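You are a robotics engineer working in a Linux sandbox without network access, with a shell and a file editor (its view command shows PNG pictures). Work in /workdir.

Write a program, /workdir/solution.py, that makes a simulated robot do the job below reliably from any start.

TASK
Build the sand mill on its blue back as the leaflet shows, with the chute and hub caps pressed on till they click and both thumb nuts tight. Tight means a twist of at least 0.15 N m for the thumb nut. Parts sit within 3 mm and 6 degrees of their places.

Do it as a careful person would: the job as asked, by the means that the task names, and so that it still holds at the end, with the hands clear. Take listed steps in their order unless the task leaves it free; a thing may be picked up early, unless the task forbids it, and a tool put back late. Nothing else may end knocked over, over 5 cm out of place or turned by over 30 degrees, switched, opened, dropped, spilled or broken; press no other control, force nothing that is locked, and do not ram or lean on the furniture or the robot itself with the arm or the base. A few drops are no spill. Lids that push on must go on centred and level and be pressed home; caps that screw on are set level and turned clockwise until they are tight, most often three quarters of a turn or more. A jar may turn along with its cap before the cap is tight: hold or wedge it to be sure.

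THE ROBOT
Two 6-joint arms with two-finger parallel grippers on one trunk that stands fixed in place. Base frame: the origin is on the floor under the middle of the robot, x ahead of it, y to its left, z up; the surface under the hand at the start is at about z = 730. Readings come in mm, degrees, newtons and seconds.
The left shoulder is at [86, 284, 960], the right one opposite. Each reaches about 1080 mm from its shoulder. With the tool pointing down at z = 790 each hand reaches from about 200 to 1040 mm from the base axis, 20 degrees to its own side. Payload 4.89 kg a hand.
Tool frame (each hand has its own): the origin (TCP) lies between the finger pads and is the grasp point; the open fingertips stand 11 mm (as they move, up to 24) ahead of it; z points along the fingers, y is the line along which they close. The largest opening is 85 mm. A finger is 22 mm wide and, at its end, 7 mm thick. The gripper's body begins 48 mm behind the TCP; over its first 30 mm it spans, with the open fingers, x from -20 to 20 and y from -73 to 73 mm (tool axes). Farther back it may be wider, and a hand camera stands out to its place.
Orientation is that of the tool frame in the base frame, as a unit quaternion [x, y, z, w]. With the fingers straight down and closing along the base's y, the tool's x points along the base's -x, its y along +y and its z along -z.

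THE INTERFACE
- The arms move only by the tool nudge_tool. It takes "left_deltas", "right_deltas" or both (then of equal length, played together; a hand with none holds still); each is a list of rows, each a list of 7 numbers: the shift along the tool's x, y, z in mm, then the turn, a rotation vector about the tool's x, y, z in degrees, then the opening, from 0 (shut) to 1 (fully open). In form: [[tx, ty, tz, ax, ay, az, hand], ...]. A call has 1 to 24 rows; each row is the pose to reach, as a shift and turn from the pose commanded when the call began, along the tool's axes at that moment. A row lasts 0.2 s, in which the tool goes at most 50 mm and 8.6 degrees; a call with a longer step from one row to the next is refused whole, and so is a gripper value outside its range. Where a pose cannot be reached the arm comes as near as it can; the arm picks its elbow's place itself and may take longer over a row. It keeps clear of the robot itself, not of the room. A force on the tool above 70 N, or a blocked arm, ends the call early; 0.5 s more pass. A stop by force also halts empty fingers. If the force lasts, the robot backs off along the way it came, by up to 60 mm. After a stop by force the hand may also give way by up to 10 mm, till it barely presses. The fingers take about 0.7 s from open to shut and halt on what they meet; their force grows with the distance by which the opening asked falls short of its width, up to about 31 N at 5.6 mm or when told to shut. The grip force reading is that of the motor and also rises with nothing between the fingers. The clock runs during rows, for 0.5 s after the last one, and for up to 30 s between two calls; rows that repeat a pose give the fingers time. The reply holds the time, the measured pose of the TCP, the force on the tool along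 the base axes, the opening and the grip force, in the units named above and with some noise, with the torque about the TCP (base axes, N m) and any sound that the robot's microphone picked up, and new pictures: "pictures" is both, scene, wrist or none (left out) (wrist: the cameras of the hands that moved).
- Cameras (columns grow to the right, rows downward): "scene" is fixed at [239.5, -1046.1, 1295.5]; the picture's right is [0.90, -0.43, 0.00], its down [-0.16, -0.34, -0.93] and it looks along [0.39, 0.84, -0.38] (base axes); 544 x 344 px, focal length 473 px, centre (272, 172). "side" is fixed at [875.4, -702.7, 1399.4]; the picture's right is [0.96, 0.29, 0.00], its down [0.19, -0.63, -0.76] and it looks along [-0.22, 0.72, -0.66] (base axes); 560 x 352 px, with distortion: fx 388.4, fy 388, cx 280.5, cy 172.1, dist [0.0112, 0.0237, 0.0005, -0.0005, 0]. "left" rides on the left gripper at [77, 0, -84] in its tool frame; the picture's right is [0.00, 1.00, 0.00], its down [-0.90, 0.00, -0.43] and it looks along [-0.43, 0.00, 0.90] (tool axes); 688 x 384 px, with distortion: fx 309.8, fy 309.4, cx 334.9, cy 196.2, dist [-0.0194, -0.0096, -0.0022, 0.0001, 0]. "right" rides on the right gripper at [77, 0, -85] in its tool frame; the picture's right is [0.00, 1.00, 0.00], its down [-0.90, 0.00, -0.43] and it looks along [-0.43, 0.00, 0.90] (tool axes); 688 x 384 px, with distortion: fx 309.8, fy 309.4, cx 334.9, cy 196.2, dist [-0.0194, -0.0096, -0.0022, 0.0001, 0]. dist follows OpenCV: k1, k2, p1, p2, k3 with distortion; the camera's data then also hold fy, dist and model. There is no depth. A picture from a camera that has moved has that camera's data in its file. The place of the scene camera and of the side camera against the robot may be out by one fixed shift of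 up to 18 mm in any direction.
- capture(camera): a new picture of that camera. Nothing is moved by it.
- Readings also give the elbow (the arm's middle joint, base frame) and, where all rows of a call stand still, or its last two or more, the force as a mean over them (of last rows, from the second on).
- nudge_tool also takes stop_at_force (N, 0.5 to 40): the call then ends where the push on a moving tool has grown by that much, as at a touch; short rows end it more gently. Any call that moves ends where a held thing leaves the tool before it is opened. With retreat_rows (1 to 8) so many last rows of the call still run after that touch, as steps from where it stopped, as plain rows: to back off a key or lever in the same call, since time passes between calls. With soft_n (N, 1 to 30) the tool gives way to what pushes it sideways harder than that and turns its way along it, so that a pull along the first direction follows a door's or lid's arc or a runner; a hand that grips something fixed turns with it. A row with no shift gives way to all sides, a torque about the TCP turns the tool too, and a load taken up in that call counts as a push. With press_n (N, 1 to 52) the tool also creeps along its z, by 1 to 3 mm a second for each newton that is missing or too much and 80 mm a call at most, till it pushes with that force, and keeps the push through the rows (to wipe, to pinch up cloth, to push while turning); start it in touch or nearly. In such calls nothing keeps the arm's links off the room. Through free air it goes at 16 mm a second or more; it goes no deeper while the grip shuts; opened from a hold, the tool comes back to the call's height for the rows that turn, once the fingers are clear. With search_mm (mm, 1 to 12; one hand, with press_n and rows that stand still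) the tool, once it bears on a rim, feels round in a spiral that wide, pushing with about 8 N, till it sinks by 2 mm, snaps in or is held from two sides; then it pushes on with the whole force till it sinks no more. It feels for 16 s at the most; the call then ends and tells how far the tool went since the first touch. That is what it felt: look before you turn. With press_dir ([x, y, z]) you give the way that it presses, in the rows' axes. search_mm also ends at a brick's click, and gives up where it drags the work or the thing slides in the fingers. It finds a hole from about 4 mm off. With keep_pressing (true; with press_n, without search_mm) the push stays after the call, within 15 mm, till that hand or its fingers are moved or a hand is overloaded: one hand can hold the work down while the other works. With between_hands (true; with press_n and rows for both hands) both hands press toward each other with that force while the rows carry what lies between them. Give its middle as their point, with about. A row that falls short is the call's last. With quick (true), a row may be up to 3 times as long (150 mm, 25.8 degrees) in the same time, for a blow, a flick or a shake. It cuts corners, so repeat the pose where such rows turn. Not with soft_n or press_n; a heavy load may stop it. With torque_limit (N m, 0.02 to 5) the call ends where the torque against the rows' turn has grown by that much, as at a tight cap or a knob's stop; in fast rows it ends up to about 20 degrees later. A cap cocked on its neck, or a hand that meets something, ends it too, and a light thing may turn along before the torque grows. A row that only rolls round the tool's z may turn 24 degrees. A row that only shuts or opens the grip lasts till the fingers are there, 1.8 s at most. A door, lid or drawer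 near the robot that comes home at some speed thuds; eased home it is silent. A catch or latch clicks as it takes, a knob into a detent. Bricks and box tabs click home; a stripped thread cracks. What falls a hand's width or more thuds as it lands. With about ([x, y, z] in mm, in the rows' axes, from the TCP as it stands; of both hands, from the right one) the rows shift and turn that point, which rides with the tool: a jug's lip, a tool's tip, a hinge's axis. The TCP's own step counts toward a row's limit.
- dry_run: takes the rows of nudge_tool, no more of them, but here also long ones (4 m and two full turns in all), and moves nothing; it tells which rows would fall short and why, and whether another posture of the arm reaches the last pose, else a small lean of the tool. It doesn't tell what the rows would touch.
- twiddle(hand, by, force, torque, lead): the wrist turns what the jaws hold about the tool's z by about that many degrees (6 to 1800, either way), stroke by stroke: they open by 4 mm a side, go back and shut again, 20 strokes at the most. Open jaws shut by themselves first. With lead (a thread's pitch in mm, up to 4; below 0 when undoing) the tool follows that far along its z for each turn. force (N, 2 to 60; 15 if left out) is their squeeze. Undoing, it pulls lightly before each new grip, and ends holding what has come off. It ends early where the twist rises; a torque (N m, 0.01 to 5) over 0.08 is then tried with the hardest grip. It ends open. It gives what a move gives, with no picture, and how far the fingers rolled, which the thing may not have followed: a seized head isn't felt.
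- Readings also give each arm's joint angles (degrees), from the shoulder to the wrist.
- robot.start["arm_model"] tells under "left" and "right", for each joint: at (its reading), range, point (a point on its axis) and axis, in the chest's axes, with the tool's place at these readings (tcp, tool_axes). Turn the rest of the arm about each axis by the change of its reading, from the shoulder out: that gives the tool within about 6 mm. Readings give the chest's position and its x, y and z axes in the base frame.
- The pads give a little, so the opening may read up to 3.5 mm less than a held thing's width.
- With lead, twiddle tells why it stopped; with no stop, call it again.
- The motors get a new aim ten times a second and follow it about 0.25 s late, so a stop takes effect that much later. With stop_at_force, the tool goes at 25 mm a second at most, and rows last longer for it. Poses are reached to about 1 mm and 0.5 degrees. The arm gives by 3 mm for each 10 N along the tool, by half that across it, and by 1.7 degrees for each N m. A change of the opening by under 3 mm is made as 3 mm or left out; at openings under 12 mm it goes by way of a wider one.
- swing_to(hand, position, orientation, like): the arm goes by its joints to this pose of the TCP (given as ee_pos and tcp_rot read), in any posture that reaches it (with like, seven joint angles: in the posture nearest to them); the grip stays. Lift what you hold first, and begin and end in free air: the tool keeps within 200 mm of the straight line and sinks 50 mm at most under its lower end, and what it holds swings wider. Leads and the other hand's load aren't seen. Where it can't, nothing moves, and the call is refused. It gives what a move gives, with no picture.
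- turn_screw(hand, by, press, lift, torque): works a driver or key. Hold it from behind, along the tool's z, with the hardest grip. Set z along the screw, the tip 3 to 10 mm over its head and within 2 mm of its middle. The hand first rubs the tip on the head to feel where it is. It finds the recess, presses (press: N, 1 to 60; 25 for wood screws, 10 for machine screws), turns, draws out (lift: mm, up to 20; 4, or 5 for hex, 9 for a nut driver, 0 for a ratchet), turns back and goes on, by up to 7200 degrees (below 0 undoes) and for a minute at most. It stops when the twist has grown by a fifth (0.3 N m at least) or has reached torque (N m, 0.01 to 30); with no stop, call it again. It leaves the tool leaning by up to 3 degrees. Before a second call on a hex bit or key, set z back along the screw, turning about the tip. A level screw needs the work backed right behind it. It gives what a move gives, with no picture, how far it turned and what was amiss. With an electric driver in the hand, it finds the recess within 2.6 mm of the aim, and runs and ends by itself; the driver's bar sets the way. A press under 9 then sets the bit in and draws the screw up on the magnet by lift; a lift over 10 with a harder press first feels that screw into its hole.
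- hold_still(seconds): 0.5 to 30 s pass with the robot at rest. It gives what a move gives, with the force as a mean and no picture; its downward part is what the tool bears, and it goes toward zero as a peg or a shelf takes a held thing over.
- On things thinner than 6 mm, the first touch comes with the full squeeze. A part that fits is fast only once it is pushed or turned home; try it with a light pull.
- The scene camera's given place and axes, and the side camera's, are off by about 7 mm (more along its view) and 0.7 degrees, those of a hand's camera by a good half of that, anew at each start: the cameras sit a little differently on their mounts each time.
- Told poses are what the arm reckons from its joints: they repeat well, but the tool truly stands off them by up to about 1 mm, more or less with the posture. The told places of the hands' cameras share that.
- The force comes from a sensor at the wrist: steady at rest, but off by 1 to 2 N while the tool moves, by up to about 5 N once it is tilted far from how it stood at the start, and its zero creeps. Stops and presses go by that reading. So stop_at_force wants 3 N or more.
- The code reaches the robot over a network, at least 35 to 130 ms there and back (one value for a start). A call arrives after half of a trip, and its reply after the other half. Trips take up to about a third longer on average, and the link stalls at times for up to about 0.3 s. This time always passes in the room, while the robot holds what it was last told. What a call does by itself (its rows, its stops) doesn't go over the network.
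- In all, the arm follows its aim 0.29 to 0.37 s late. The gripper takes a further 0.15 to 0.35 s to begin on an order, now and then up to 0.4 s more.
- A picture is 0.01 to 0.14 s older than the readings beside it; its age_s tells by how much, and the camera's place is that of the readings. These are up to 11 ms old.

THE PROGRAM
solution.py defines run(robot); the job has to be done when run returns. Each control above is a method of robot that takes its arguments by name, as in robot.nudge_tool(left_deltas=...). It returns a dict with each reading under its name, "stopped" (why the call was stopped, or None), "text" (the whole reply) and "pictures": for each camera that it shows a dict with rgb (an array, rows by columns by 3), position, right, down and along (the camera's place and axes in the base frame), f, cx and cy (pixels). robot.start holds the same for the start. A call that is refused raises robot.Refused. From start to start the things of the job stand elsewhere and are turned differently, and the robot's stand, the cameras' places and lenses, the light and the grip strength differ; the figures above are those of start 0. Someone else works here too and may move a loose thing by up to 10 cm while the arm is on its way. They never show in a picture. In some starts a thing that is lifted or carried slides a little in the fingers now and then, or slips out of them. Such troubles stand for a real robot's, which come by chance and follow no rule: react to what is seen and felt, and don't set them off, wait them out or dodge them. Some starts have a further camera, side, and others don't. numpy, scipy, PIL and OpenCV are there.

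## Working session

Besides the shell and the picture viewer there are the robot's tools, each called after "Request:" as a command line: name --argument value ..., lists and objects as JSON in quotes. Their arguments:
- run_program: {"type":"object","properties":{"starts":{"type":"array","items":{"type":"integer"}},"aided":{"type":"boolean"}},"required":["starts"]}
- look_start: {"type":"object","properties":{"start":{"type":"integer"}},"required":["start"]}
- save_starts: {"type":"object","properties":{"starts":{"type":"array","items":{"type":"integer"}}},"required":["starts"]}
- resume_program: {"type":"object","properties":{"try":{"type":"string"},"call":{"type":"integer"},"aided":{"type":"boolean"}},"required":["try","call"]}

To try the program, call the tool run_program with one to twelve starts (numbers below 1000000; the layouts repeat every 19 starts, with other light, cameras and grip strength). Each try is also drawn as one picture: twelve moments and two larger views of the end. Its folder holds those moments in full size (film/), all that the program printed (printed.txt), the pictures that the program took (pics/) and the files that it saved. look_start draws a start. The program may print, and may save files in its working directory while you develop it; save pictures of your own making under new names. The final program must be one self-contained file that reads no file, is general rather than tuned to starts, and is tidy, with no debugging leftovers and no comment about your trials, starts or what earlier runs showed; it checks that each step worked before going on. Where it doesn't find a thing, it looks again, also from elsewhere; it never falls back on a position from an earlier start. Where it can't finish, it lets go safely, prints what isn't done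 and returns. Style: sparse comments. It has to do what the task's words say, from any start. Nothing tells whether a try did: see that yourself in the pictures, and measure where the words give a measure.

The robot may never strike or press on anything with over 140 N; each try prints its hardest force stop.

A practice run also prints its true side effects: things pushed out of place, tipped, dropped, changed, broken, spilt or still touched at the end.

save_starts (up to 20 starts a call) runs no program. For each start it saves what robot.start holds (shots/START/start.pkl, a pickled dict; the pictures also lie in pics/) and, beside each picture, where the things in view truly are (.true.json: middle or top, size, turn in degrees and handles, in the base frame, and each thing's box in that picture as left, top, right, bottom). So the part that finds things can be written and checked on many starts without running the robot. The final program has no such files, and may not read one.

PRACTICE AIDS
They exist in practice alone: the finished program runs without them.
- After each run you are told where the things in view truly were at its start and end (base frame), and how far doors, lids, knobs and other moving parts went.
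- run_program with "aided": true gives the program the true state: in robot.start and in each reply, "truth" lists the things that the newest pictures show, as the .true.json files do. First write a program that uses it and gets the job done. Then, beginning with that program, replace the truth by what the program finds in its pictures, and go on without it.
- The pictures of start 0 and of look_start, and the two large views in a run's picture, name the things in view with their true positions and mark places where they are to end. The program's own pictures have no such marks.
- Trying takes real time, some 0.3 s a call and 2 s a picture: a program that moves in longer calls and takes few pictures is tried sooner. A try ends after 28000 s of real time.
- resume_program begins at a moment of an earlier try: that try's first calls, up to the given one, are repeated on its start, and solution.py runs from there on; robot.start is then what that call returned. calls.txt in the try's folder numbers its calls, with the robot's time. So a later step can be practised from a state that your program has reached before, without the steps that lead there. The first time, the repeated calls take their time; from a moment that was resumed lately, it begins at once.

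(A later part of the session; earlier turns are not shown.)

```bash
cd /workdir && cat src/10_geom.py src/20_parts.py
```

```text
"""Builds the sand mill on its blue back, in the order of the leaflet."""
import itertools

import cv2
import numpy as np
from scipy.spatial import cKDTree
from scipy.spatial.transform import Rotation

HANDS = ('left', 'right')
UP = np.array([0., 0., 1.])


# Geometry: poses are 4 x 4 matrices, lengths are mm, angles are degrees.

def frame(p=(0, 0, 0), R=np.eye(3)):
    T = np.eye(4)
    T[:3, :3], T[:3, 3] = R, p
    return T


def turn(x=0., y=0., z=0.):
    return frame(R=Rotation.from_rotvec([x, y, z], degrees=True).as_matrix())


def shift(x=0., y=0., z=0.):
    return frame((x, y, z))


def flat(x, y, z, yaw=0.):
    return shift(x, y, z) @ turn(z=yaw)


def twist(v):
    return shift(*v[:3]) @ turn(*v[3:])


def untwist(T):
    return np.r_[T[:3, 3], Rotation.from_matrix(T[:3, :3]).as_rotvec(degrees=True)]


def inv(T):
    return frame(-T[:3, :3].T @ T[:3, 3], T[:3, :3].T)


def carry(T, points):
    return np.asarray(points, float) @ T[:3, :3].T + T[:3, 3]


def yaw_of(T):
    return np.degrees(np.arctan2(T[1, 0] - T[0, 1], T[0, 0] + T[1, 1]))


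def tilt_of(T):
    return np.degrees(np.arccos(np.clip(T[2, 2], -1, 1)))


def wrap(angle, period=360.):
    return (angle + period / 2) % period - period / 2


def norm(v):
    return np.linalg.norm(v, axis=-1)


def unit(v):
    return v / np.maximum(norm(v), 1e-9)[..., None]


def ring(n, start=0., end=360.):
    a = np.radians(start + (end - start) * (np.arange(n) + .5) / n)
    return np.c_[np.cos(a), np.sin(a)]


def at_height(xy, z):
    return np.c_[xy, np.broadcast_to(z, len(xy))]


class Prism:
    """A convex upright solid. `edges` names those that show: top, bottom, sides."""

    def __init__(self, outline, z0, z1, edges='tbs', radius=None, bore=None):
        self.outline = np.array(outline, float)
        self.z0, self.z1, self.edges, self.radius, self.bore = z0, z1, edges, radius, bore
        self.middle = self.outline.mean(0)
        along = unit(np.roll(self.outline, -1, 0) - self.outline)
        normals = np.c_[along[:, 1], -along[:, 0]]
        if normals[0] @ (self.outline[0] - self.middle) < 0:
            normals = -normals
        self.normals = np.vstack([at_height(normals, 0), UP, -UP])
        self.limits = np.r_[(normals * self.outline).sum(1), z1, -z0]
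        self.corners = np.vstack([at_height(self.outline, z0), at_height(self.outline, z1)])
        self.centre = self.corners.mean(0)
        self.size = norm(self.corners - self.centre).max()

    def gap(self, points):
        return (points @ self.normals.T - self.limits).max(1)

    def blocks(self, points, eye, margin):
        """Whether the solid, grown by margin, lies between each point and the eye."""
        room = self.limits + margin - points @ self.normals.T
        rate = (eye - points) @ self.normals.T
        t = room / np.where(abs(rate) < 1e-9, 1e-9, rate)
        leave = np.where(rate > -1e-9, t, 1).min(1)
        return np.where(rate > -1e-9, 0, t).max(1) < np.minimum(leave, 1)

    def rim(self, spacing):
        """Points round the outline, with tangents and outward normals."""
        if self.radius:
            out = ring(max(12, int(2 * np.pi * self.radius / spacing)))
            return self.middle + self.radius * out, np.c_[-out[:, 1], out[:, 0]], out
        rows = []
        for a, b, out in zip(self.outline, np.roll(self.outline, -1, 0), self.normals):
            n = max(1, int(norm(b - a) / spacing - .37))
            rows += [[*(a + (b - a) * (i + 1) / (n + 1)), *unit(b - a), *out[:2]] for i in range(n)]
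        return np.hsplit(np.array(rows), 3)


def cylinder(x, y, r, z0, z1, edges='tbs', bore=None):
    return Prism(np.array([x, y]) + r * ring(20), z0, z1, edges, r, bore)


def box(x0, x1, y0, y1, z0, z1, edges='tbs'):
    return Prism([(x0, y0), (x1, y0), (x1, y1), (x0, y1)], z0, z1, edges)


def beam(a, b, width, z0, z1, edges='tbs', trim=0.):
    a, b = np.array(a, float), np.array(b, float)
    along = unit(b - a)
    side = np.array([-along[1], along[0]]) * width / 2
    a, b = a + trim * along, b - trim * along
    return Prism([a - side, b - side, b + side, a + side], z0, z1, edges)


class Shape:
    """A thing made of prisms, with points sampled along its edges."""

    def __init__(self, solids, spacing=1.5):
        self.solids = solids
        fixed, rounded = [], [np.zeros((0, 4))]
        for s in solids:
            xy, along, out = s.rim(spacing)
            for key, z, inward in (('t', s.z1, -.3), ('b', s.z0, .3)):
                if key in s.edges:
                    fixed.append(np.c_[at_height(xy, z), at_height(along, 0),
                                       at_height(xy + .4 * out, z + inward)])
            if s.bore:
                out = ring(16)
                points = at_height(s.middle + s.bore * out, s.z1)
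                fixed.append(np.c_[points, -out[:, 1], out[:, 0], np.zeros(16), points + UP])
            n = int((s.z1 - s.z0) / spacing - .37)
            if 's' not in s.edges or n < 2:
                continue
            zs = np.linspace(s.z0, s.z1, n + 2)[1:-1]
            if s.radius:
                rounded.append(np.c_[np.tile(s.middle, (n, 1)), zs, np.full(n, s.radius)])
                continue
            sides = s.normals[:-2]
            for corner, a, b in zip(s.outline, sides, np.roll(sides, 1, 0)):
                if a @ b < .85:
                    points = at_height(np.tile(corner, (n, 1)), zs)
                    fixed.append(np.c_[points, np.tile(UP, (n, 1)), points + .4 * (a + b)])
        fixed = np.vstack(fixed or [np.zeros((0, 9))])
        self.points, self.tangents = fixed[:, :3], fixed[:, 3:6]
        self.rounded = np.vstack(rounded)
        self.bare = np.r_[self.gap(fixed[:, 6:]) > 0, np.ones(2 * len(self.rounded), bool)]
        self.corners = np.vstack([s.corners for s in solids])
        self.low, self.high = self.corners.min(0), self.corners.max(0)
        self.centre = (self.low + self.high) / 2
        self.size = norm(self.corners - self.centre).max()

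    def gap(self, points):
        return np.min([s.gap(points) for s in self.solids], 0)

    def edges(self, eye):
        """Edge points and their directions, with the cylinders' outlines as seen from the eye."""
        axis, r = self.rounded[:, :3], self.rounded[:, 3:]
        to_eye = eye[:2] - axis[:, :2]
        ahead = unit(to_eye)
        k = np.minimum(r / norm(to_eye)[:, None], 1)
        side = np.c_[-ahead[:, 1], ahead[:, 0]] * np.sqrt(1 - k * k)
        outlines = [axis + at_height(r * (k * ahead + sign * side), 0) for sign in (1, -1)]
        return (np.vstack([self.points, *outlines]),
                np.vstack([self.tangents, np.tile(UP, (2 * len(axis), 1))]))

    def hides(self, points, eye, margin):
        hidden = np.zeros(len(points), bool)
        rays = unit(points - eye)
        if not (norm(np.cross(rays, self.centre - eye)) < self.size + abs(margin)).any():
            return hidden
        for s in self.solids:
            near = np.flatnonzero(~hidden & (norm(np.cross(rays, s.centre - eye)) < s.size + abs(margin)))
            if len(near):
                hidden[near] = s.blocks(points[near], eye, margin)
        return hidden


class Body:
    """A shape at a pose, in the base frame or, if a hand is named, in that hand's tool frame."""

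    def __init__(self, shape, pose, hand=None):
        self.shape, self.pose, self.hand = shape, pose, hand

    @property
    def centre(self):
        return carry(self.pose, self.shape.centre)


# The kit. Each part's frame is at its underside and is turned like the back's when it is built in.

POSTS = [(-31, 88), (-31, -106)]
PINS = [(31, 88), (31, -106)]
BOSSES = [(12, 38), (-14, -14), (12, -66)]
PEG = (-36, 44)
PLATE, BOSS_TOP, PEG_TOP, PIN_TOP, POST_TOP, SLEEVE_TOP, AXLE_TOP = 5, 13, 17, 35, 64, 46, 57
BAR_THICK, COLLAR = 5.3, 11.6


def back_shape():
    corner = np.array([38.35, 107.7]) + 12 * ring(7, -4, 97)
    outline = [(-59.9, -120), (59.9, -120), *corner, *(corner * [-1, 1])[::-1]]
    return Shape([Prism(outline, .8, PLATE), box(-39.6, -32.4, 40.3, 47.5, PLATE, PEG_TOP)]
                 + [cylinder(x, y, 7.6, PLATE, BOSS_TOP, bore=3.05) for x, y in BOSSES]
                 + [cylinder(x, y, 2.85, PLATE, PIN_TOP - 2, 'bs') for x, y in PINS]
                 + [cylinder(x, y, 2.85, PLATE, POST_TOP - 2, 'bs') for x, y in POSTS])


def wheel_shape():
    solids = [cylinder(0, 0, 25.9, 0, 2.5), cylinder(0, 0, 6.9, 2.5, 29.7, 't', 3.3)]
    for angle in range(0, 360, 60):
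        a, b, c, d = carry(turn(z=angle), [(6, 0, 0), (19.1, 0, 0), (18.5, -.2, 0), (24.3, 4.8, 0)])[:, :2]
        solids += [beam(a, b, 2.3, 2.5, 27.6, 'tb'), beam(c, d, 2.3, 2.5, 27.6)]
    return Shape(solids)


def bar_shape():
    knots = [POSTS[0], *BOSSES, POSTS[1]]
    solids = [cylinder(x, y, 11.9, 0, BAR_THICK + .1, bore=3.9) for x, y in POSTS]
    for x, y in BOSSES:
        solids += [cylinder(x, y, 12, 0, BAR_THICK), cylinder(x, y, 6.3, BAR_THICK, COLLAR, bore=3.95)]
    for a, b in zip(knots, knots[1:]):
        solids += [beam(a, b, 14.9, 0, BAR_THICK, 'tb'), beam(a, b, 11.8, BAR_THICK, 10.5, trim=17.2)]
    return Shape(solids)


SLEEVES = [cylinder(x, 0, 6.9, 0, 40.6, bore=3.5) for x in (-31, 31)]
SHAPES = {
    'back': back_shape(),
    'axle': Shape([cylinder(0, 0, 2.85, 0, 51, 's')]),
    'socket': Shape([cylinder(0, 0, 8.8, 0, 11.4)]),
    'chute': Shape([box(-7.8, 7.8, -7.8, 7.8, 0, 33.7), beam((5.25, -6.4), (13, -23.7), 2.7, 0, 33.7)], 1.2),
    'wheel': wheel_shape(),
    'hopper': Shape([Prism([(-8, -16), (8, -16), (35.9, 33.9), (-35.9, 33.9)], 0, 40.6),
                     box(-26, 26, -2, 2, 0, 40.6, 'tb'), *SLEEVES]),
    'foot': Shape([box(-55.7, 55.7, -13.9, -9.2, 0, 40.5), *SLEEVES,
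                   *[box(x - 3, x + 3, -11, -5, 0, 40.5, 'tb') for x in (-31, 31)]]),
    'bar': bar_shape(),
    'nut': Shape([cylinder(0, 0, 12.1, 0, 14.9, 't', 3.2), cylinder(0, 0, 12.3, 0, 13, 'bs')], 1.2),
    'cap': Shape([cylinder(0, 0, 10.9, 0, 10.5)], 1.2),
}


def fingertip(opening):
    """How far the fingertips stand ahead of the TCP."""
    return np.sqrt(57.15 ** 2 - (opening / 2 - 5.4) ** 2) - 32.3


def fingers(opening):
    tip, solids = fingertip(opening), []
    for side in (1, -1):
        for half, inner, outer, start, end in ((11.2, 0, 7.5, 0, 38), (9, 7, 14, 9, 45), (13, 0, 16, 37, 60),
                                               (18, 10, 40, 43, 80)):
            y = sorted((side * (opening / 2 + inner), side * (opening / 2 + outer)))
            solids.append(box(-half, half, *y, tip - end, tip - start, ''))
    return Shape(solids, 20)
```

```bash
cd /workdir && cat src/30_fit.py src/50_arm.py
```

```text
# Seeing: shapes are fitted to the edges in the hands' pictures.

class Picture:
    def __init__(self, shot, hand=None, tool=None, opening=None):
        self.rgb, self.hand, self.tool, self.opening = shot['rgb'], hand, tool, opening
        axes = Rotation.from_matrix(np.array([shot['right'], shot['down'], shot['along']]).T)
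        self.told = frame(shot['position'], axes.as_matrix())
        self.f = np.array([shot['f'], shot.get('fy', shot['f'])])
        self.middle = np.array([shot['cx'], shot['cy']])
        self.dist = np.array(shot.get('dist', np.zeros(5)), float)
        self.size = np.array(self.rgb.shape[1::-1])
        self.mount = np.eye(4)
        self.own = []
        smooth = cv2.GaussianBlur(self.rgb.astype(np.float32), (0, 0), .6)
        self.slopes = [cv2.Scharr(smooth, -1, *d, scale=1 / 32) for d in ((1, 0), (0, 1))]
        self.grain = max(.7, float(np.median(norm(self.slopes[0][::3, ::3]))))

    @property
    def camera(self):
        return self.tool @ self.mount if self.hand else self.told

    def sees(self, body):
        """The body's pose in the camera's frame."""
        return inv(self.mount if body.hand else self.camera) @ body.pose

    def project(self, points):
        x, y = (points[..., i] / np.maximum(points[..., 2], 1) for i in (0, 1))
        k1, k2, p1, p2, k3 = self.dist
        r2 = np.minimum(x * x + y * y, 2.5)
        k = 1 + r2 * (k1 + r2 * (k2 + r2 * k3))
        bent = [x * k + 2 * p1 * x * y + p2 * (r2 + 2 * x * x), y * k + p1 * (r2 + 2 * y * y) + 2 * p2 * x * y]
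        return np.stack(bent, -1) * self.f + self.middle

    def pixels(self, points):
        return self.project(carry(inv(self.camera), points))

    def inside(self, uv, border=4):
        return ((uv > border) & (uv < self.size - 1 - border)).all(-1)

    def on_level(self, uv, z):
        K = np.array([[self.f[0], 0, self.middle[0]], [0, self.f[1], self.middle[1]], [0, 0, 1]])
        xy = cv2.undistortPoints(np.array(uv, float).reshape(-1, 1, 2), K, self.dist).reshape(-1, 2)
        rays, eye = at_height(xy, 1) @ self.camera[:3, :3].T, self.camera[:3, 3]
        return eye + rays * ((z - eye[2]) / np.minimum(rays[:, 2], -1e-3))[:, None]

    def sample(self, image, uv):
        grid = uv.reshape(-1, uv.shape[-2], 2).astype(np.float32)
        out = cv2.remap(image, grid, None, cv2.INTER_LINEAR, borderMode=cv2.BORDER_REPLICATE)
        return out.reshape(uv.shape[:-1] + image.shape[2:])


class Trace:
    """The visible edge points of one body in one picture, and the picture's edges near them."""

    def __init__(self, picture, body, others, reach):
        self.picture, self.body = picture, body
        T = picture.sees(body)
        eye = inv(T)[:3, 3]
        points, tangents = body.shape.edges(eye)
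        seen = carry(T, points)
        keep = body.shape.bare & (seen[:, 2] > 20) & picture.inside(picture.project(seen))
        keep[keep] = ~body.shape.hides(points[keep], eye, -.12)
        self.unhidden = keep.sum()
        for other in others:
            if other is not body and other.hand in (None, picture.hand) and keep.any():
                back = inv(picture.sees(other))
                margin = 1. if other.hand and not body.hand else -.12
                keep[keep] = ~other.shape.hides(carry(back, seen[keep]), back[:3, 3], margin)
        uv = picture.project(seen)
        along = picture.project(carry(T, points + tangents)) - uv
        keep &= norm(along) > .15 * picture.f[0] / np.maximum(seen[:, 2], 1)
        self.index = np.flatnonzero(keep)
        self.points, self.uv, along = points[keep], uv[keep], along[keep]
        self.weight = np.minimum(norm(along) / 2, 1)
        along = unit(along)
        self.normal = np.c_[-along[:, 1], along[:, 0]]
        self.found, self.strength = np.zeros((0, 3)), np.zeros((0, 3))
        if len(self.uv):
            self.mark_crowded()
            self.search(along, reach)

    def mark_crowded(self):
        """Edges that run close beside another are found less exactly."""
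        i, j = cKDTree(self.uv).query_pairs(3.2, output_type='ndarray').T
        apart = abs(((self.uv[i] - self.uv[j]) * self.normal[i]).sum(1))
        close = (apart > .7) & (abs((self.normal[i] * self.normal[j]).sum(1)) > .9)
        self.weight[np.r_[i[close], j[close]]] *= .25

    def search(self, along, reach):
        steps = np.arange(-reach - 1, reach + 1.1, .5)
        grid = (self.uv[:, None, None] + steps[:, None] * self.normal[:, None, None]
                + np.array([-1.2, 0, 1.2])[:, None, None] * along[:, None, None])
        grid = grid.reshape(len(self.uv), -1, 2)
        slope = sum(self.picture.sample(image, grid) * n[:, None, None]
                    for image, n in zip(self.picture.slopes, self.normal.T))
        g = norm(slope.reshape(len(self.uv), 3, len(steps), 3).mean(1)) / self.picture.grain
        before, here, after = g[:, :-4], g[:, 2:-2], g[:, 4:]
        peaks = np.where((here >= g[:, 1:-3]) & (here > g[:, 3:-1]) & (here > 2), here, 0)
        curve = np.minimum(before - 2 * here + after, -1e-6)
        place = steps[2:-2] + np.clip((before - after) / (2 * curve), -.5, .5)
        best = np.argsort(-peaks, 1)[:, :3]
        self.found = np.take_along_axis(place, best, 1)
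        self.strength = np.take_along_axis(peaks, best, 1)

    def misses(self, scale):
        """For each point: pixels from the likeliest edge, that edge's strength, and the point."""
        seen = carry(self.picture.sees(self.body), self.points)
        moved = ((self.picture.project(seen) - self.uv) * self.normal).sum(1)
        off = moved[:, None] - self.found
        best = np.argmax(self.strength ** .7 / (1 + (off / scale) ** 2), 1)[:, None]
        return np.take_along_axis(off, best, 1)[:, 0], np.take_along_axis(self.strength, best, 1)[:, 0], seen

    def equations(self, scale):
        """Misses, weights, and how the misses change as the body or the camera moves."""
        miss, strength, seen = self.misses(2 * scale)
        weight = self.weight * strength ** 2 / (strength ** 2 + 36) / (1 + (miss / scale) ** 2) ** 2
        n = self.normal * self.picture.f / seen[:, 2:]
        pull = np.c_[n, -(n * seen[:, :2]).sum(1) / seen[:, 2]]
        own = pull @ self.picture.sees(self.body)[:3, :3]
        by_body = np.c_[own, np.radians(np.cross(self.points, own))]
        return miss, weight, by_body, -np.c_[pull, np.radians(np.cross(seen, pull))]

    def hits(self):
        miss, strength, _ = self.misses(1.)
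        return (abs(miss) < 1) & (strength > 2.5)


def freedom(spread, about=np.eye(4)):
    """A body's likely errors (3 shifts, 3 turns), given along the axes of a frame within the body."""
    R, p = about[:3, :3], about[:3, 3]
    lever = np.radians(np.cross(p, R.T).T)
    return np.block([[R, lever], [np.zeros((3, 3)), R]]) * np.array(spread, float)


WIDE = ((9, 4), (7, 3), (4, 1.5), (3, 1), (2, .7))
NEAR = ((5, 2), (3, 1), (2, .7))


def refine(pictures, free, scenery=(), steps=NEAR, mount=None):
    """Moves the bodies in `free` (body: its freedom) onto the pictures' edges; returns their traces.

    With `mount`, a freedom too, the camera's place on the hand is fitted as well."""
    bodies = list(free)
    blocks = [free[b] for b in bodies]
    if mount is not None:
        blocks += [mount] + [freedom([.2] * 3 + [.05] * 3)] * len(pictures)
    x = np.zeros(6 * len(blocks))
    everything = bodies + [b for b in scenery if b not in free]
    for reach, scale in steps:
        traces = [(i, j, Trace(p, b, everything + p.own, reach))
                  for i, b in enumerate(bodies) for j, p in enumerate(pictures)]
        traces = [(i, j, t) for i, j, t in traces if len(t.uv)]
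        for _ in range(3):
            H, g = np.eye(len(x)), x.copy()
            for i, j, trace in traces:
                miss, weight, by_body, by_camera = trace.equations(scale)
                used = {i: by_body}
                if mount is not None:
                    used.update({len(bodies): by_camera, len(bodies) + 1 + j: by_camera})
                J = np.hstack([used[k] @ blocks[k] for k in used])
                columns = np.concatenate([np.arange(6 * k, 6 * k + 6) for k in used])
                H[np.ix_(columns, columns)] += J.T @ (J * weight[:, None])
                g[columns] += J.T @ (weight * miss)
            step = -np.linalg.solve(H, g)
            x += step
            moves = [twist(block @ s) for block, s in zip(blocks, step.reshape(-1, 6))]
            for body, move in zip(bodies, moves):
                body.pose = body.pose @ move
            for picture, move in zip(pictures, moves[len(bodies) + 1:]):
                picture.mount = picture.mount @ moves[len(bodies)]
                picture.tool = picture.tool @ picture.mount @ move @ inv(picture.mount)
    return {b: [t for i, _, t in traces if bodies[i] is b] for b in bodies}


def support(traces, least=12):
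    """The share of a body's visible edge points that lie on edges of the pictures."""
    hits = np.concatenate([t.hits() for t in traces] + [np.zeros(0)])
    return hits.sum() / max(len(hits), least)


# Moving.

DOWN = turn(y=180)
GIVE = .52


class Chain:
    """An arm's kinematics, from the model that the robot gives."""

    def __init__(self, model, chest):
        self.real = [i for i, axis in enumerate(model['axis']) if any(axis)]
        self.zero = np.array(model['at'])[self.real]
        self.range = np.array(model['range'])[self.real]
        self.points = carry(chest, np.array(model['point'])[self.real])
        self.axes = unit(np.array(model['axis'])[self.real] @ chest[:3, :3].T)
        self.tool = chest @ frame(model['tcp'], Rotation.from_matrix(np.array(model['tool_axes']).T).as_matrix())
        self.base = self.points[0]

    def forward(self, q):
        """The tool's pose, and each joint's place and axis."""
        turns = Rotation.from_rotvec(self.axes * (q - self.zero)[:, None], degrees=True).as_matrix()
        T, points, axes = np.eye(4), [], []
        for R, point, axis in zip(turns, self.points, self.axes):
            points.append(T[:3, :3] @ point + T[:3, 3])
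            axes.append(T[:3, :3] @ axis)
            T = T @ frame(point - R @ point, R)
        return T @ self.tool, np.array(points), np.array(axes)

    def solve(self, goal, seed=None):
        """Joint angles for a pose in the arm's usual posture, or None."""
        q = (self.zero if seed is None else seed).copy()
        for _ in range(40):
            T, points, axes = self.forward(q)
            sense = np.sign(axes[-1] @ T[:3, 2])
            E = T[:3, :3].T @ goal[:3, :3]
            roll = np.degrees(np.arctan2(E[1, 0] - E[0, 1], E[0, 0] + E[1, 1]))
            if abs(roll) > 20:
                q[-1] += sense * roll
                continue
            error = np.r_[goal[:3, 3] - T[:3, 3], 300 * T[:3, :3] @ Rotation.from_matrix(E).as_rotvec()]
            if norm(error) < .5:
                q[-1] = wrap(q[-1])
                return q if ((q > self.range[:, 0] + 3) & (q < self.range[:, 1] - 3)).all() else None
            J = np.r_[np.cross(axes, T[:3, 3] - points).T, 300 * axes.T]
            step = np.degrees(np.linalg.solve(J.T @ J + 30 * np.eye(len(q)), J.T @ error))
            if abs(step).max() < .02:
                break
            q += step / max(1, abs(step).max() / 25)
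            q[2] = max(q[2], 3)
        return None


class Arm:
    def __init__(self, link, hand):
        self.link, self.hand = link, hand
        start = link.reply
        chest = frame(start['chest position'], np.array(start['chest axes']).T)
        self.chain = Chain(start['arm_model'][hand], chest)
        self.order = min(self.opening, 85) / 85
        self.mount = inv(self.pose) @ Picture(start['pictures'][hand]).told
        self.sense = np.sign(self.chain.axes[-1] @ self.chain.tool[:3, 2])
        self.aim, self.evidence, self.sunk = self.pose, 1, 0.

    def reading(self, name):
        return self.link.reply[f'{self.hand}_{name}']

    @property
    def pose(self):
        return frame(self.reading('ee_pos'), Rotation.from_quat(self.reading('tcp_rot')).as_matrix())

    @property
    def opening(self):
        return self.reading('gripper_width')

    @property
    def joints(self):
        return np.array(self.reading('joint angles'))[self.chain.real]

    @property
    def force(self):
        return np.array(self.link.reply.get(f'{self.hand}_mean force', self.reading('contact_force')))

    def play(self, poses, **options):
        steps = [inv(self.aim) @ pose for pose in poses]
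        rows = [[*map(float, untwist(step)), float(self.order)] for step in steps]
        reply = self.link.call('nudge_tool', **{f'{self.hand}_deltas': rows}, **options)
        self.track(poses[-1], reply['stopped'])
        return reply['stopped']

    def track(self, goal, lost):
        """Keeps an estimate of the commanded pose, round which the measured one scatters."""
        way, error = norm(untwist(inv(self.aim) @ goal)), untwist(inv(goal) @ self.pose)
        if lost or norm(error[:3]) > 1.6 or norm(error[3:]) > .9:
            self.aim, self.evidence = self.pose, 1
        elif way > .5:
            self.evidence = 1 + 1 / (1 / self.evidence + (way / 150) ** 2)
            self.aim = goal @ twist(error / self.evidence)
        else:
            self.aim = goal

    def line(self, start, goal, stride=40., roll=0.):
        """Poses along a straight way, rolling the wrist in the given sense."""
        rest = untwist(inv(start) @ goal @ turn(z=-roll))
        n = int(max(norm(rest[:3]) / stride, (norm(rest[3:]) + abs(roll)) / 8)) + 1
        return [start @ twist(rest * i / n) @ turn(z=roll * i / n) for i in range(1, n + 1)]

    def follow(self, poses, rest=1, pictures='none', **options):
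        """Goes through the poses; returns why it was stopped, or None."""
        while len(poses) > 21:
            batch, poses = poses[:21], poses[21:]
            stopped = self.play(batch, **options)
            if stopped:
                return stopped
        return self.play(poses + poses[-1:] * rest, pictures=pictures, **options)

    def move(self, goal, stride=40., **options):
        q = self.chain.solve(goal, self.joints)
        roll = 0. if q is None else self.sense * (q[-1] - self.joints[-1])
        return self.follow(self.line(self.aim, goal, stride, roll), **options)

    def roll(self, angle, step=23.5, **options):
        n = int(abs(angle) / step) + 1
        return self.follow([self.aim @ turn(z=angle * i / n) for i in range(1, n + 1)], **options)

    def press(self, force, angle=0., step=23.5, rest=4, **options):
        """Pushes straight down; the commanded pose then lies deeper than the tool, by the arm's give."""
        before, joint = self.aim, self.joints[-1]
        stopped = self.roll(angle, step, rest=rest, press_n=force, press_dir=list(-before[2, :3]), **options)
        self.sunk = GIVE * max(self.force[2], 0)
        rolled = self.sense * (self.joints[-1] - joint) if stopped else angle
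        self.aim = shift(z=self.pose[2, 3] - self.sunk - before[2, 3]) @ before @ turn(z=rolled)
        return stopped

    def ease(self):
        self.move(shift(z=self.sunk) @ self.aim, 4)
        self.sunk = 0.

    def grip(self, opening):
        self.order = float(np.clip(opening / 85, 0, 1))
        self.play([self.aim] * 3)

    def look(self):
        reply = self.link.reply
        shot = reply['pictures'].pop(self.hand, None)
        if shot is None:
            shot = self.link.robot.capture(camera=self.hand)['pictures'][self.hand]
        picture = Picture(shot, self.hand, self.pose, self.opening)
        picture.mount = self.mount
        picture.own = [Body(fingers(self.opening), np.eye(4), self.hand)]
        return picture

    def look_from(self, goal):
        self.move(goal, rest=2, pictures='wrist')
        return self.look()

    def viewpoint(self, target, distance, heading, lean=0.):
        """The tool's pose with the target on the camera's axis."""
        T = turn(z=heading) @ turn(y=-lean) @ DOWN
        T[:3, 3] = target - carry(T @ self.mount, [0, 0, distance])
        return T


class Link:
    """The robot and its newest readings."""

    def __init__(self, robot):
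        self.robot, self.reply = robot, dict(robot.start, pictures=dict(robot.start['pictures']))

    def call(self, name, **arguments):
        reply = getattr(self.robot, name)(**arguments)
        self.reply = dict(reply, pictures=dict(reply.get('pictures') or {}))
        return self.reply
```

```bash
cd /workdir && cat tools/exp3.py tools/m3.py tools/m4.py tools/logger.py tools/mk.sh tools/reach.py
```

```text
import time,traceback,pickle,os
def run(robot):
    robot=Logged(robot); t=time.time()
    try: main(robot)
    except Exception: traceback.print_exc()
    finally: robot.save(); print('real',time.time()-t)
def draw(p,traces,name,s=2):
    im=cv2.resize(p.rgb[...,::-1],None,fx=s,fy=s,interpolation=cv2.INTER_CUBIC)
    for t in traces:
        if not len(t.uv) or t.picture is not p: continue
        uv=p.project(carry(p.sees(t.body),t.points))
        for u,h in zip((uv+.5)*s-.5,t.hits()): cv2.circle(im,tuple(np.round(u*16).astype(int)),10,(0,255,0) if h else (0,0,255),-1,cv2.LINE_AA,4)
    cv2.imwrite(name+'.jpg',im)
OFF={'sand mill back':('back',0,0),'cross bar':('bar',10,9),'sand chute':('chute',-3.3,8.2),'sand hopper':('hopper',0,-9),'mill foot':('foot',0,3.5),'thumb nut':('nut',0,0),'hub cap':('cap',0,0),'steel axle':('axle',0,0),'wheel':('wheel',0,0)}
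def truth(T):
    out=[]
    for t in T:
        k=OFF.get(t['name'],OFF['wheel'] if 'wheel' in t['name'] else None)
        if k:
            b=Body(SHAPES[k[0]],flat(*t['centre'][:2],t['foot_top_z'][0]+(k[0]=='bar'),t['yaw'])@shift(k[1],k[2])); b.kind=k[0]; b.name=t['name']; out.append(b)
    return out
def short(arm):
    r=arm.link.reply; h=arm.hand
    base=('time','left_','right_','chest','left j','right j','stops so')
    extra=' | '.join(l[:150] for l in r['text'].split('\n') if not l.startswith(base))
    return f"t{r['time']} {r[h+'_ee_pos']} F{r[h+'_contact_force']} T{r[h+'_torque']} w{r[h+'_gripper_width']} g{r[h+'_grip_force']} {extra}"
LEVEL=freedom([4,4,0,0,0,4]); N=[0]
def fit(p,free,scen,steps=NEAR,tag=''):
    old={b:b.pose.copy() for b in free}
    tr=refine([p],free,scen,steps); N[0]+=1
    for b in free: print('  fit',N[0],tag,b.kind,untwist(inv(old[b])@b.pose).round(2),round(support(tr[b]),2),sum(len(t.uv) for t in tr[b]))
    draw(p,sum(tr.values(),[]),f'f{N[0]:02d}_{tag}')
    return tr
def calib(arm,back,S,heads):
    c=carry(back.pose,[0,0,4])
    arm.move(flat(c[0]-60,c[1],930)@DOWN)
    ps=[arm.look_from(arm.viewpoint(c,d,a,l)) for d,a,l in((260,0,0),(190,heads[0],0),(190,0,20),(190,heads[1],0))]
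    m0=arm.mount
    back.pose[2,3]=730
    tr=refine(ps,{back:freedom([5,5,.1,.05,.05,3])},S,((16,8),(12,6))+WIDE,mount=freedom([4,4,10,.5,.5,.5]))
    arm.mount=ps[0].mount; print('calib',untwist(inv(m0)@arm.mount).round(2),untwist(back.pose).round(2),support(tr[back]))
def G(x,y,z,yaw): return flat(x,y,z,yaw)@DOWN
def hand_shape(opening):
    return Shape(fingers(opening).solids+[box(-20,20,-73,73,-78,-48,''),box(-40,40,-45,45,-170,-78,''),box(45,105,-25,25,-115,-58,'')],20)
def clearance(T,opening,S,skip):
    H=hand_shape(opening); best=99
    for b in S:
        if b is skip or b.hand or norm(b.centre[:2]-T[:2,3])>b.shape.size+130: continue
        pts=np.vstack([b.shape.points]+[b.shape.rounded[:,:3]+at_height(b.shape.rounded[:,3:]*d,0) for d in ring(6)])
        best=min(best,H.gap(carry(inv(T)@b.pose,pts)).min())
    return best
def rib(i):
    k=[POSTS[0],*BOSSES,POSTS[1]]; a,b=np.array(k[i]),np.array(k[i+1]); m=(a+b)/2; d=b-a
    return m[0],m[1],np.degrees(np.arctan2(d[1],d[0]))
ROUND=range(0,360,15)
GR={'axle':[(G(0,0,32,a),6,22) for a in ROUND],
    'chute':[(G(0,4,16,a),15.6,32) for a in (90,-90)],
    'wheel':[(G(0,0,12,101.2+a),51,63) for a in range(0,360,60)],
    'hopper':[(G(0,0,20,a),76,85) for a in (90,-90)],
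    'foot':[(G(0,-11.55,22,a),4.7,20) for a in (0,180)],
    'bar':[(G(*rib(i)[:2],-1,rib(i)[2]+a),14.9,30) for i in (1,2) for a in (0,180)],
    'nut':[(G(0,0,3,a),24.5,40) for a in ROUND],
    'cap':[(G(0,0,3,a),22,36) for a in ROUND]}
SYM={'axle':ROUND,'wheel':ROUND,'nut':ROUND,'cap':ROUND}
def plan(arm,part,back,seat,S):
    picks=[]
    for g,w,o in GR[part.kind]:
        T=part.pose@g@shift(z=-fingertip(w)); q=arm.chain.solve(T)
        if q is not None: picks.append((min(clearance(T,o,S,part),6)-abs(wrap(yaw_of(T@inv(DOWN))))/90,g,w,o))
    picks.sort(key=lambda x:-x[0]); best=None
    for s,g,w,o in picks[:1 if part.kind in SYM else 9]:
        for a in SYM.get(part.kind,[0]):
            T=back.pose@seat@turn(z=a)@g@shift(z=-fingertip(w)); q=arm.chain.solve(T)
            if q is None: continue
            v=s+min(clearance(T,o,S,part),6)-abs(wrap(yaw_of(T@inv(DOWN))))/90
            if best is None or v>best[0]: best=(v,g,w,o,seat@turn(z=a))
    print('PLAN',part.name,round(best[0],1)); return best[1:]
def retruth(arm,part):
    for b in truth(arm.link.reply.get('truth') or []):
        if b.name==part.name and part.kind not in('axle','cap','nut') and norm(b.pose[:2,3]-part.pose[:2,3])>4:
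            print('MOVED',part.name); part.pose=b.pose; return True
    if part.kind in('cap','nut'):
        c=[b for b in truth(arm.link.reply.get('truth') or []) if b.name==part.name and b.pose[2,3]<740]
        if c:
            b=min(c,key=lambda b:norm(b.pose[:2,3]-part.pose[:2,3]))
            if norm(b.pose[:2,3]-part.pose[:2,3])>4: print('MOVED',part.name); part.pose=b.pose; return True
def pick(arm,part,back,seat0,S):
    for i in range(2):
        g,width,opening,seat=plan(arm,part,back,seat0,S)
        head=yaw_of(part.pose@g@inv(DOWN))
        p=arm.aim.copy(); p[2,3]=max(p[2,3],880); arm.move(p)
        T=part.pose@g@shift(z=-fingertip(width)); arm.order=1
        v=shift(z=max(70,860-T[2,3]))@T
        p=arm.look_from(v)
        if not retruth(arm,part): break
    fit(p,{part:LEVEL if part.kind!='bar' else freedom([3,3,1,2,2,3])},S,WIDE,'look')
    T=part.pose@g@shift(z=-fingertip(width))
    arm.order=opening/85
    arm.move(shift(z=50)@T,rest=3); arm.move(T,12,rest=2)
    print('at grasp err',untwist(inv(T)@arm.pose).round(2),short(arm))
    held=inv(arm.pose)@part.pose
    arm.grip(0); print('gripped',short(arm))
    arm.move(shift(z=20)@arm.aim,8)
    p=arm.aim.copy(); p[2,3]=885; arm.move(p); print('lifted',short(arm))
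    held[1,3]=(inv(T)@part.pose)[1,3]
    part.pose,part.hand=held,arm.hand
    return seat,opening
def hover(arm,part,back,S,seat,z,n=2):
    for i in range(n):
        goal=back.pose@shift(z=z)@seat@inv(part.pose)
        if i==0 and norm(arm.pose[:2,3]-goal[:2,3])>10:
            g=goal.copy(); g[2,3]=max(g[2,3],885); arm.move(g)
        p=arm.look_from(goal)
        at=inv(part.pose)@shift(z=15)
        if part.kind=='wheel' and i==0:
            P=part.pose; sc=[]
            for a in range(-24,25,6):
                part.pose=P@turn(z=a); tr=refine([p],{part:freedom([.5,.5,.5,.5,.5,4])},[],NEAR[:2]); sc.append((support(tr[part]),a,part.pose))
            _,a,part.pose=max(sc,key=lambda x:x[0]); a=yaw_of(inv(P)@part.pose); seat[:]=seat@turn(z=a); print('  wheel turned',a)
        fit(p,{back:freedom([2,2,0,0,0,1]),part:freedom([1,.5,.5,.5,1.5,1.5],at)},S,NEAR,'hover')
        print('  off',untwist(inv(back.pose@shift(z=z)@seat)@arm.pose@part.pose).round(2))
def rel(arm,part,back,seat): return untwist(inv(back.pose@seat)@arm.pose@part.pose).round(2)
def lower(arm,part,back,seat,z,force=5,stride=4):
    arm.move(back.pose@shift(z=z)@seat@inv(part.pose),stride,stop_at_force=force)
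    print('lowered',rel(arm,part,back,seat),short(arm))
    return rel(arm,part,back,seat)[2]
def insert(arm,part,back,S,seat,z,tol=2.5):
    for k in range(4):
        hover(arm,part,back,S,seat,z,2 if k==0 else 1)
        arm.move(back.pose@shift(z=z-2)@seat@inv(part.pose)); print('  ready',rel(arm,part,back,seat))
        if lower(arm,part,back,seat,-3)<tol: return
    raise RuntimeError('not in')
def press(arm,part,back,seat,n,rows=8):
    arm.press(n,rest=rows); print('pressed',n,rel(arm,part,back,seat),short(arm))
def release(arm,part,opening,back,S,seat):
    if arm.sunk: arm.ease(); print('eased',short(arm))
    part.pose,part.hand=arm.pose@part.pose,None
    arm.grip(opening); print('released',short(arm))
    p=arm.aim.copy(); p[2,3]+=45; arm.move(p,15); arm.order=1; p[2,3]=max(p[2,3],870)
    p=arm.look_from(p)
    fit(p,{back:freedom([2,2,0,0,0,1]),part:freedom([1,1,2,1,1,2])},S,NEAR,'after')
    print('  seat',untwist(inv(back.pose@seat)@part.pose).round(2))
    for t in arm.link.reply['truth']:
        if t['name']==part.name and norm(np.array(t['centre'])-part.centre)<30: print('  TRUTH',t)
def save(robot,tag,S,arms):
    print('CHECKPOINT',tag,len(robot.log)-1)
    pickle.dump(([(b.kind,b.name,b.pose,b.hand) for b in S],{a.hand:(a.mount,a.order) for a in arms}),open(f'ck_{tag}.pkl','wb'))
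def boot(robot,run=None,tag=None):
    if run:
        first=pickle.load(open('/workdir/shots/%s/start.pkl'%run.split('start')[1],'rb'))
        st=robot.start; robot.start=first
    link=Link(robot); L,R=Arm(link,'left'),Arm(link,'right')
    if not run: return link,L,R,truth(robot.start['truth'])
    link.reply=dict(st,pictures={})
    rows,m=pickle.load(open(f'/workdir/runs/{run}/ck_{tag}.pkl','rb')); S=[]
    for k,n,p,h in rows: b=Body(SHAPES[k],p,h); b.kind,b.name=k,n; S.append(b)
    for a in (L,R): a.mount,a.order=m[a.hand]; a.aim=a.pose
    return link,L,R,S
def park(arm):
    p=arm.aim.copy(); p[2,3]=max(p[2,3],900); arm.move(p); arm.move(flat(600,400 if arm.hand=='left' else -400,980)@DOWN)
def drag(arm,back,S,goal):
    g=flat(*BOSSES[1],PLATE+1.5,-yaw_of(back.pose))@DOWN@shift(z=-fingertip(15.6))
    T=back.pose@g; arm.order=32/85
    arm.move(shift(z=110)@T); arm.move(shift(z=20)@T); arm.move(T,8,stop_at_force=5); print('at boss',short(arm))
    arm.grip(0); print('gripped',short(arm))
    D=untwist(inv(T)@goal@g)
    arm.follow([T@twist(D*i/20) for i in range(1,21)],stop_at_force=15); print('dragged',short(arm))
    arm.grip(32); arm.move(shift(z=100)@arm.aim); arm.order=1
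    back.pose=goal
    p=arm.look_from(arm.viewpoint(back.centre,220,0)); fit(p,{back:LEVEL},S,WIDE,'dragged')
def main(robot):
    link,L,R,S=boot(robot); get=lambda k:[b for b in S if b.kind==k]
    back=get('back')[0]
    park(L); calib(R,back,S,(80,-80)); park(R); calib(L,back,S,(80,-80))
    drag(L,back,S,flat(690,10,730,5))
    for ax,b in zip(get('axle'),BOSSES):
        seat,o=pick(L,ax,back,shift(*b,5),S); insert(L,ax,back,S,seat,13); release(L,ax,o,back,S,seat)
    park(L); save(robot,'axles',S,(L,R))
    c=get('chute')[0]
    seat,o=pick(R,c,back,shift(*PEG,5),S); insert(R,c,back,S,seat,17,4)
    for n in (15,25): press(R,c,back,seat,n)
    release(R,c,o,back,S,seat); park(R); save(robot,'chute',S,(L,R))
    for col,b in zip(('red','yellow','green'),BOSSES):
        w=[x for x in S if col in x.name][0]
        seat,o=pick(L,w,back,shift(*b,13),S); insert(L,w,back,S,seat,50); release(L,w,o,back,S,seat)
    park(L); save(robot,'wheels',S,(L,R))
    for k,y in (('hopper',88),('foot',-106)):
        w=get(k)[0]
        seat,o=pick(R,w,back,shift(0,y,5),S); insert(R,w,back,S,seat,65); release(R,w,o,back,S,seat)
    save(robot,'foot',S,(L,R))
    w=get('bar')[0]
    seat,o=pick(R,w,back,shift(0,0,46),S); insert(R,w,back,S,seat,24); release(R,w,o,back,S,seat)
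    save(robot,'bar',S,(L,R))
def tr(arm,name):
    for t in arm.link.reply['truth']:
        if t['name'] in name and (t['centre'][2]>760): print('   TRUTH',t['name'],t['centre'],t['yaw'],t['tilt'],t['foot_top_z'])
NM=['thumb nut','sand mill back']
def screw(R,back,S,post):
    for k in range(10):
        q0=R.joints[-1]; t=time.time()
        R.press(15,rest=1)
        st=R.press(15,165-q0,rest=1,torque_limit=.12,pictures='wrist'); d=abs(R.joints[-1]-q0)
        print('stroke',round(d),round(time.time()-t,1),short(R)); tr(R,NM)
        if st: break
        R.ease(); print('  eased',short(R)); R.grip(38)
        R.move(shift(z=730+59.5+fingertip(26)-R.aim[2,3])@R.aim); R.roll(-165-R.joints[-1]); print('  back',short(R)); R.grip(0)
def main(robot):
    link,L,R,S=boot(robot,'010_start2','nut'); get=lambda k:[b for b in S if b.kind==k]
    back=get('back')[0]; R.order=1
    new=flat(666,2,730,-11); D=new@inv(back.pose)
    for b in S:
        if b.pose[2,3]>734.5 or b is back: b.pose=D@b.pose
    get('bar')[0].pose=back.pose@shift(z=46); get('nut')[0].pose=back.pose@shift(*POSTS[0],51.5)
    n=get('nut')[1]
    seat,o=pick(R,n,back,shift(*POSTS[1],51.5),S)
    hover(R,n,back,S,seat,18); lower(R,n,back,seat,0,4,2)
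    screw(R,back,S,POSTS[1])
    for i in range(4):
        if R.joints[-1]>150: R.ease(); R.grip(38); R.roll(-200); R.grip(0)
        R.press(20,rest=1)
        R.press(20,8,2,rest=3,pictures='wrist'); print('slow',R.joints[-1],short(R)); tr(R,NM)
    n.pose,n.hand=back.pose@seat,None
    R.ease(); R.grip(38); R.move(shift(z=70)@R.aim); park(R)
    save(robot,'nuts',S,(L,R))
    bar=get('bar')[0]
    for c,b in zip(get('cap')[:2],BOSSES):
        seat,o=pick(L,c,back,shift(*b,51.5),S)
        hover(L,c,back,S,seat,14); lower(L,c,back,seat,-3,4,2)
        for f in (10,20,30): press(L,c,back,seat,f)
        release(L,c,o,back,S,seat)
    save(robot,'caps',S,(L,R))
import pickle as _pk
class Logged:
    def __init__(s,r):
        s._r=r; s.start=r.start; s.Refused=r.Refused; s.log=[('start',{},r.start)]
    def __getattr__(s,n):
        f=getattr(s._r,n)
        def g(*a,**k):
            o=f(*a,**k); s.log.append((n,k,o)); return o
        return g
    def save(s):
        _pk.dump(s.log,open('log.pkl','wb'))
#!/bin/bash
# mk.sh extra files... -> solution.py
cd /workdir; cat src/*.py "$@" > solution.py; python3 -m py_compile solution.py
import sys,pickle,json,glob; sys.path.insert(0,'/workdir')
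from solution import *
np.set_printoptions(suppress=True,linewidth=220,precision=0)
def things(s):
    out=[]
    for f in glob.glob(f'shots/{s}/pics/*.true.json'):
        for t in json.load(open(f))['things']:
            if not any(t['name']==u['name'] and t['centre']==u['centre'] for u in out): out.append(t)
    return out
if __name__=='__main__':
  for s in range(19):
    class R: start=pickle.load(open(f'shots/{s}/start.pkl','rb'))
    link=Link(R); A=[Arm(link,h) for h in HANDS]
    S=truth(things(s)); back=[b for b in S if b.kind=='back'][0]
    d=lambda p:tuple(int(norm(np.array(p[:2])-a.chain.base[:2])) for a in A)
    print(s,len(S),'back',back.pose[:2,3],round(yaw_of(back.pose)),'posts',[d(carry(back.pose,[*p,0])) for p in POSTS],'hop',d(carry(back.pose,[0,88,0])),'foot',d(carry(back.pose,[0,-117,0])),'boss',[d(carry(back.pose,[*p,0]))[0] for p in BOSSES],'peg',d(carry(back.pose,[*PEG,0])))
    print('     ',[(b.name.split()[0] if b.kind=='wheel' else b.kind,d(b.pose[:3,3])) for b in S if b.kind!='back' and (min(d(b.pose[:3,3]))>880 or s==3)])
  a=A[0]
  for z in (760,790,820,860,900,950):
    for tilt in (0,10,20,30):
        r=700
        while True:
            q=a.chain.solve(flat(a.chain.base[0]+r,a.chain.base[1],z)@turn(y=-tilt)@DOWN)
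            if q is None or q[2]<20: break
            r+=3
        print(z,tilt,r,end=' | ')
    print()
```

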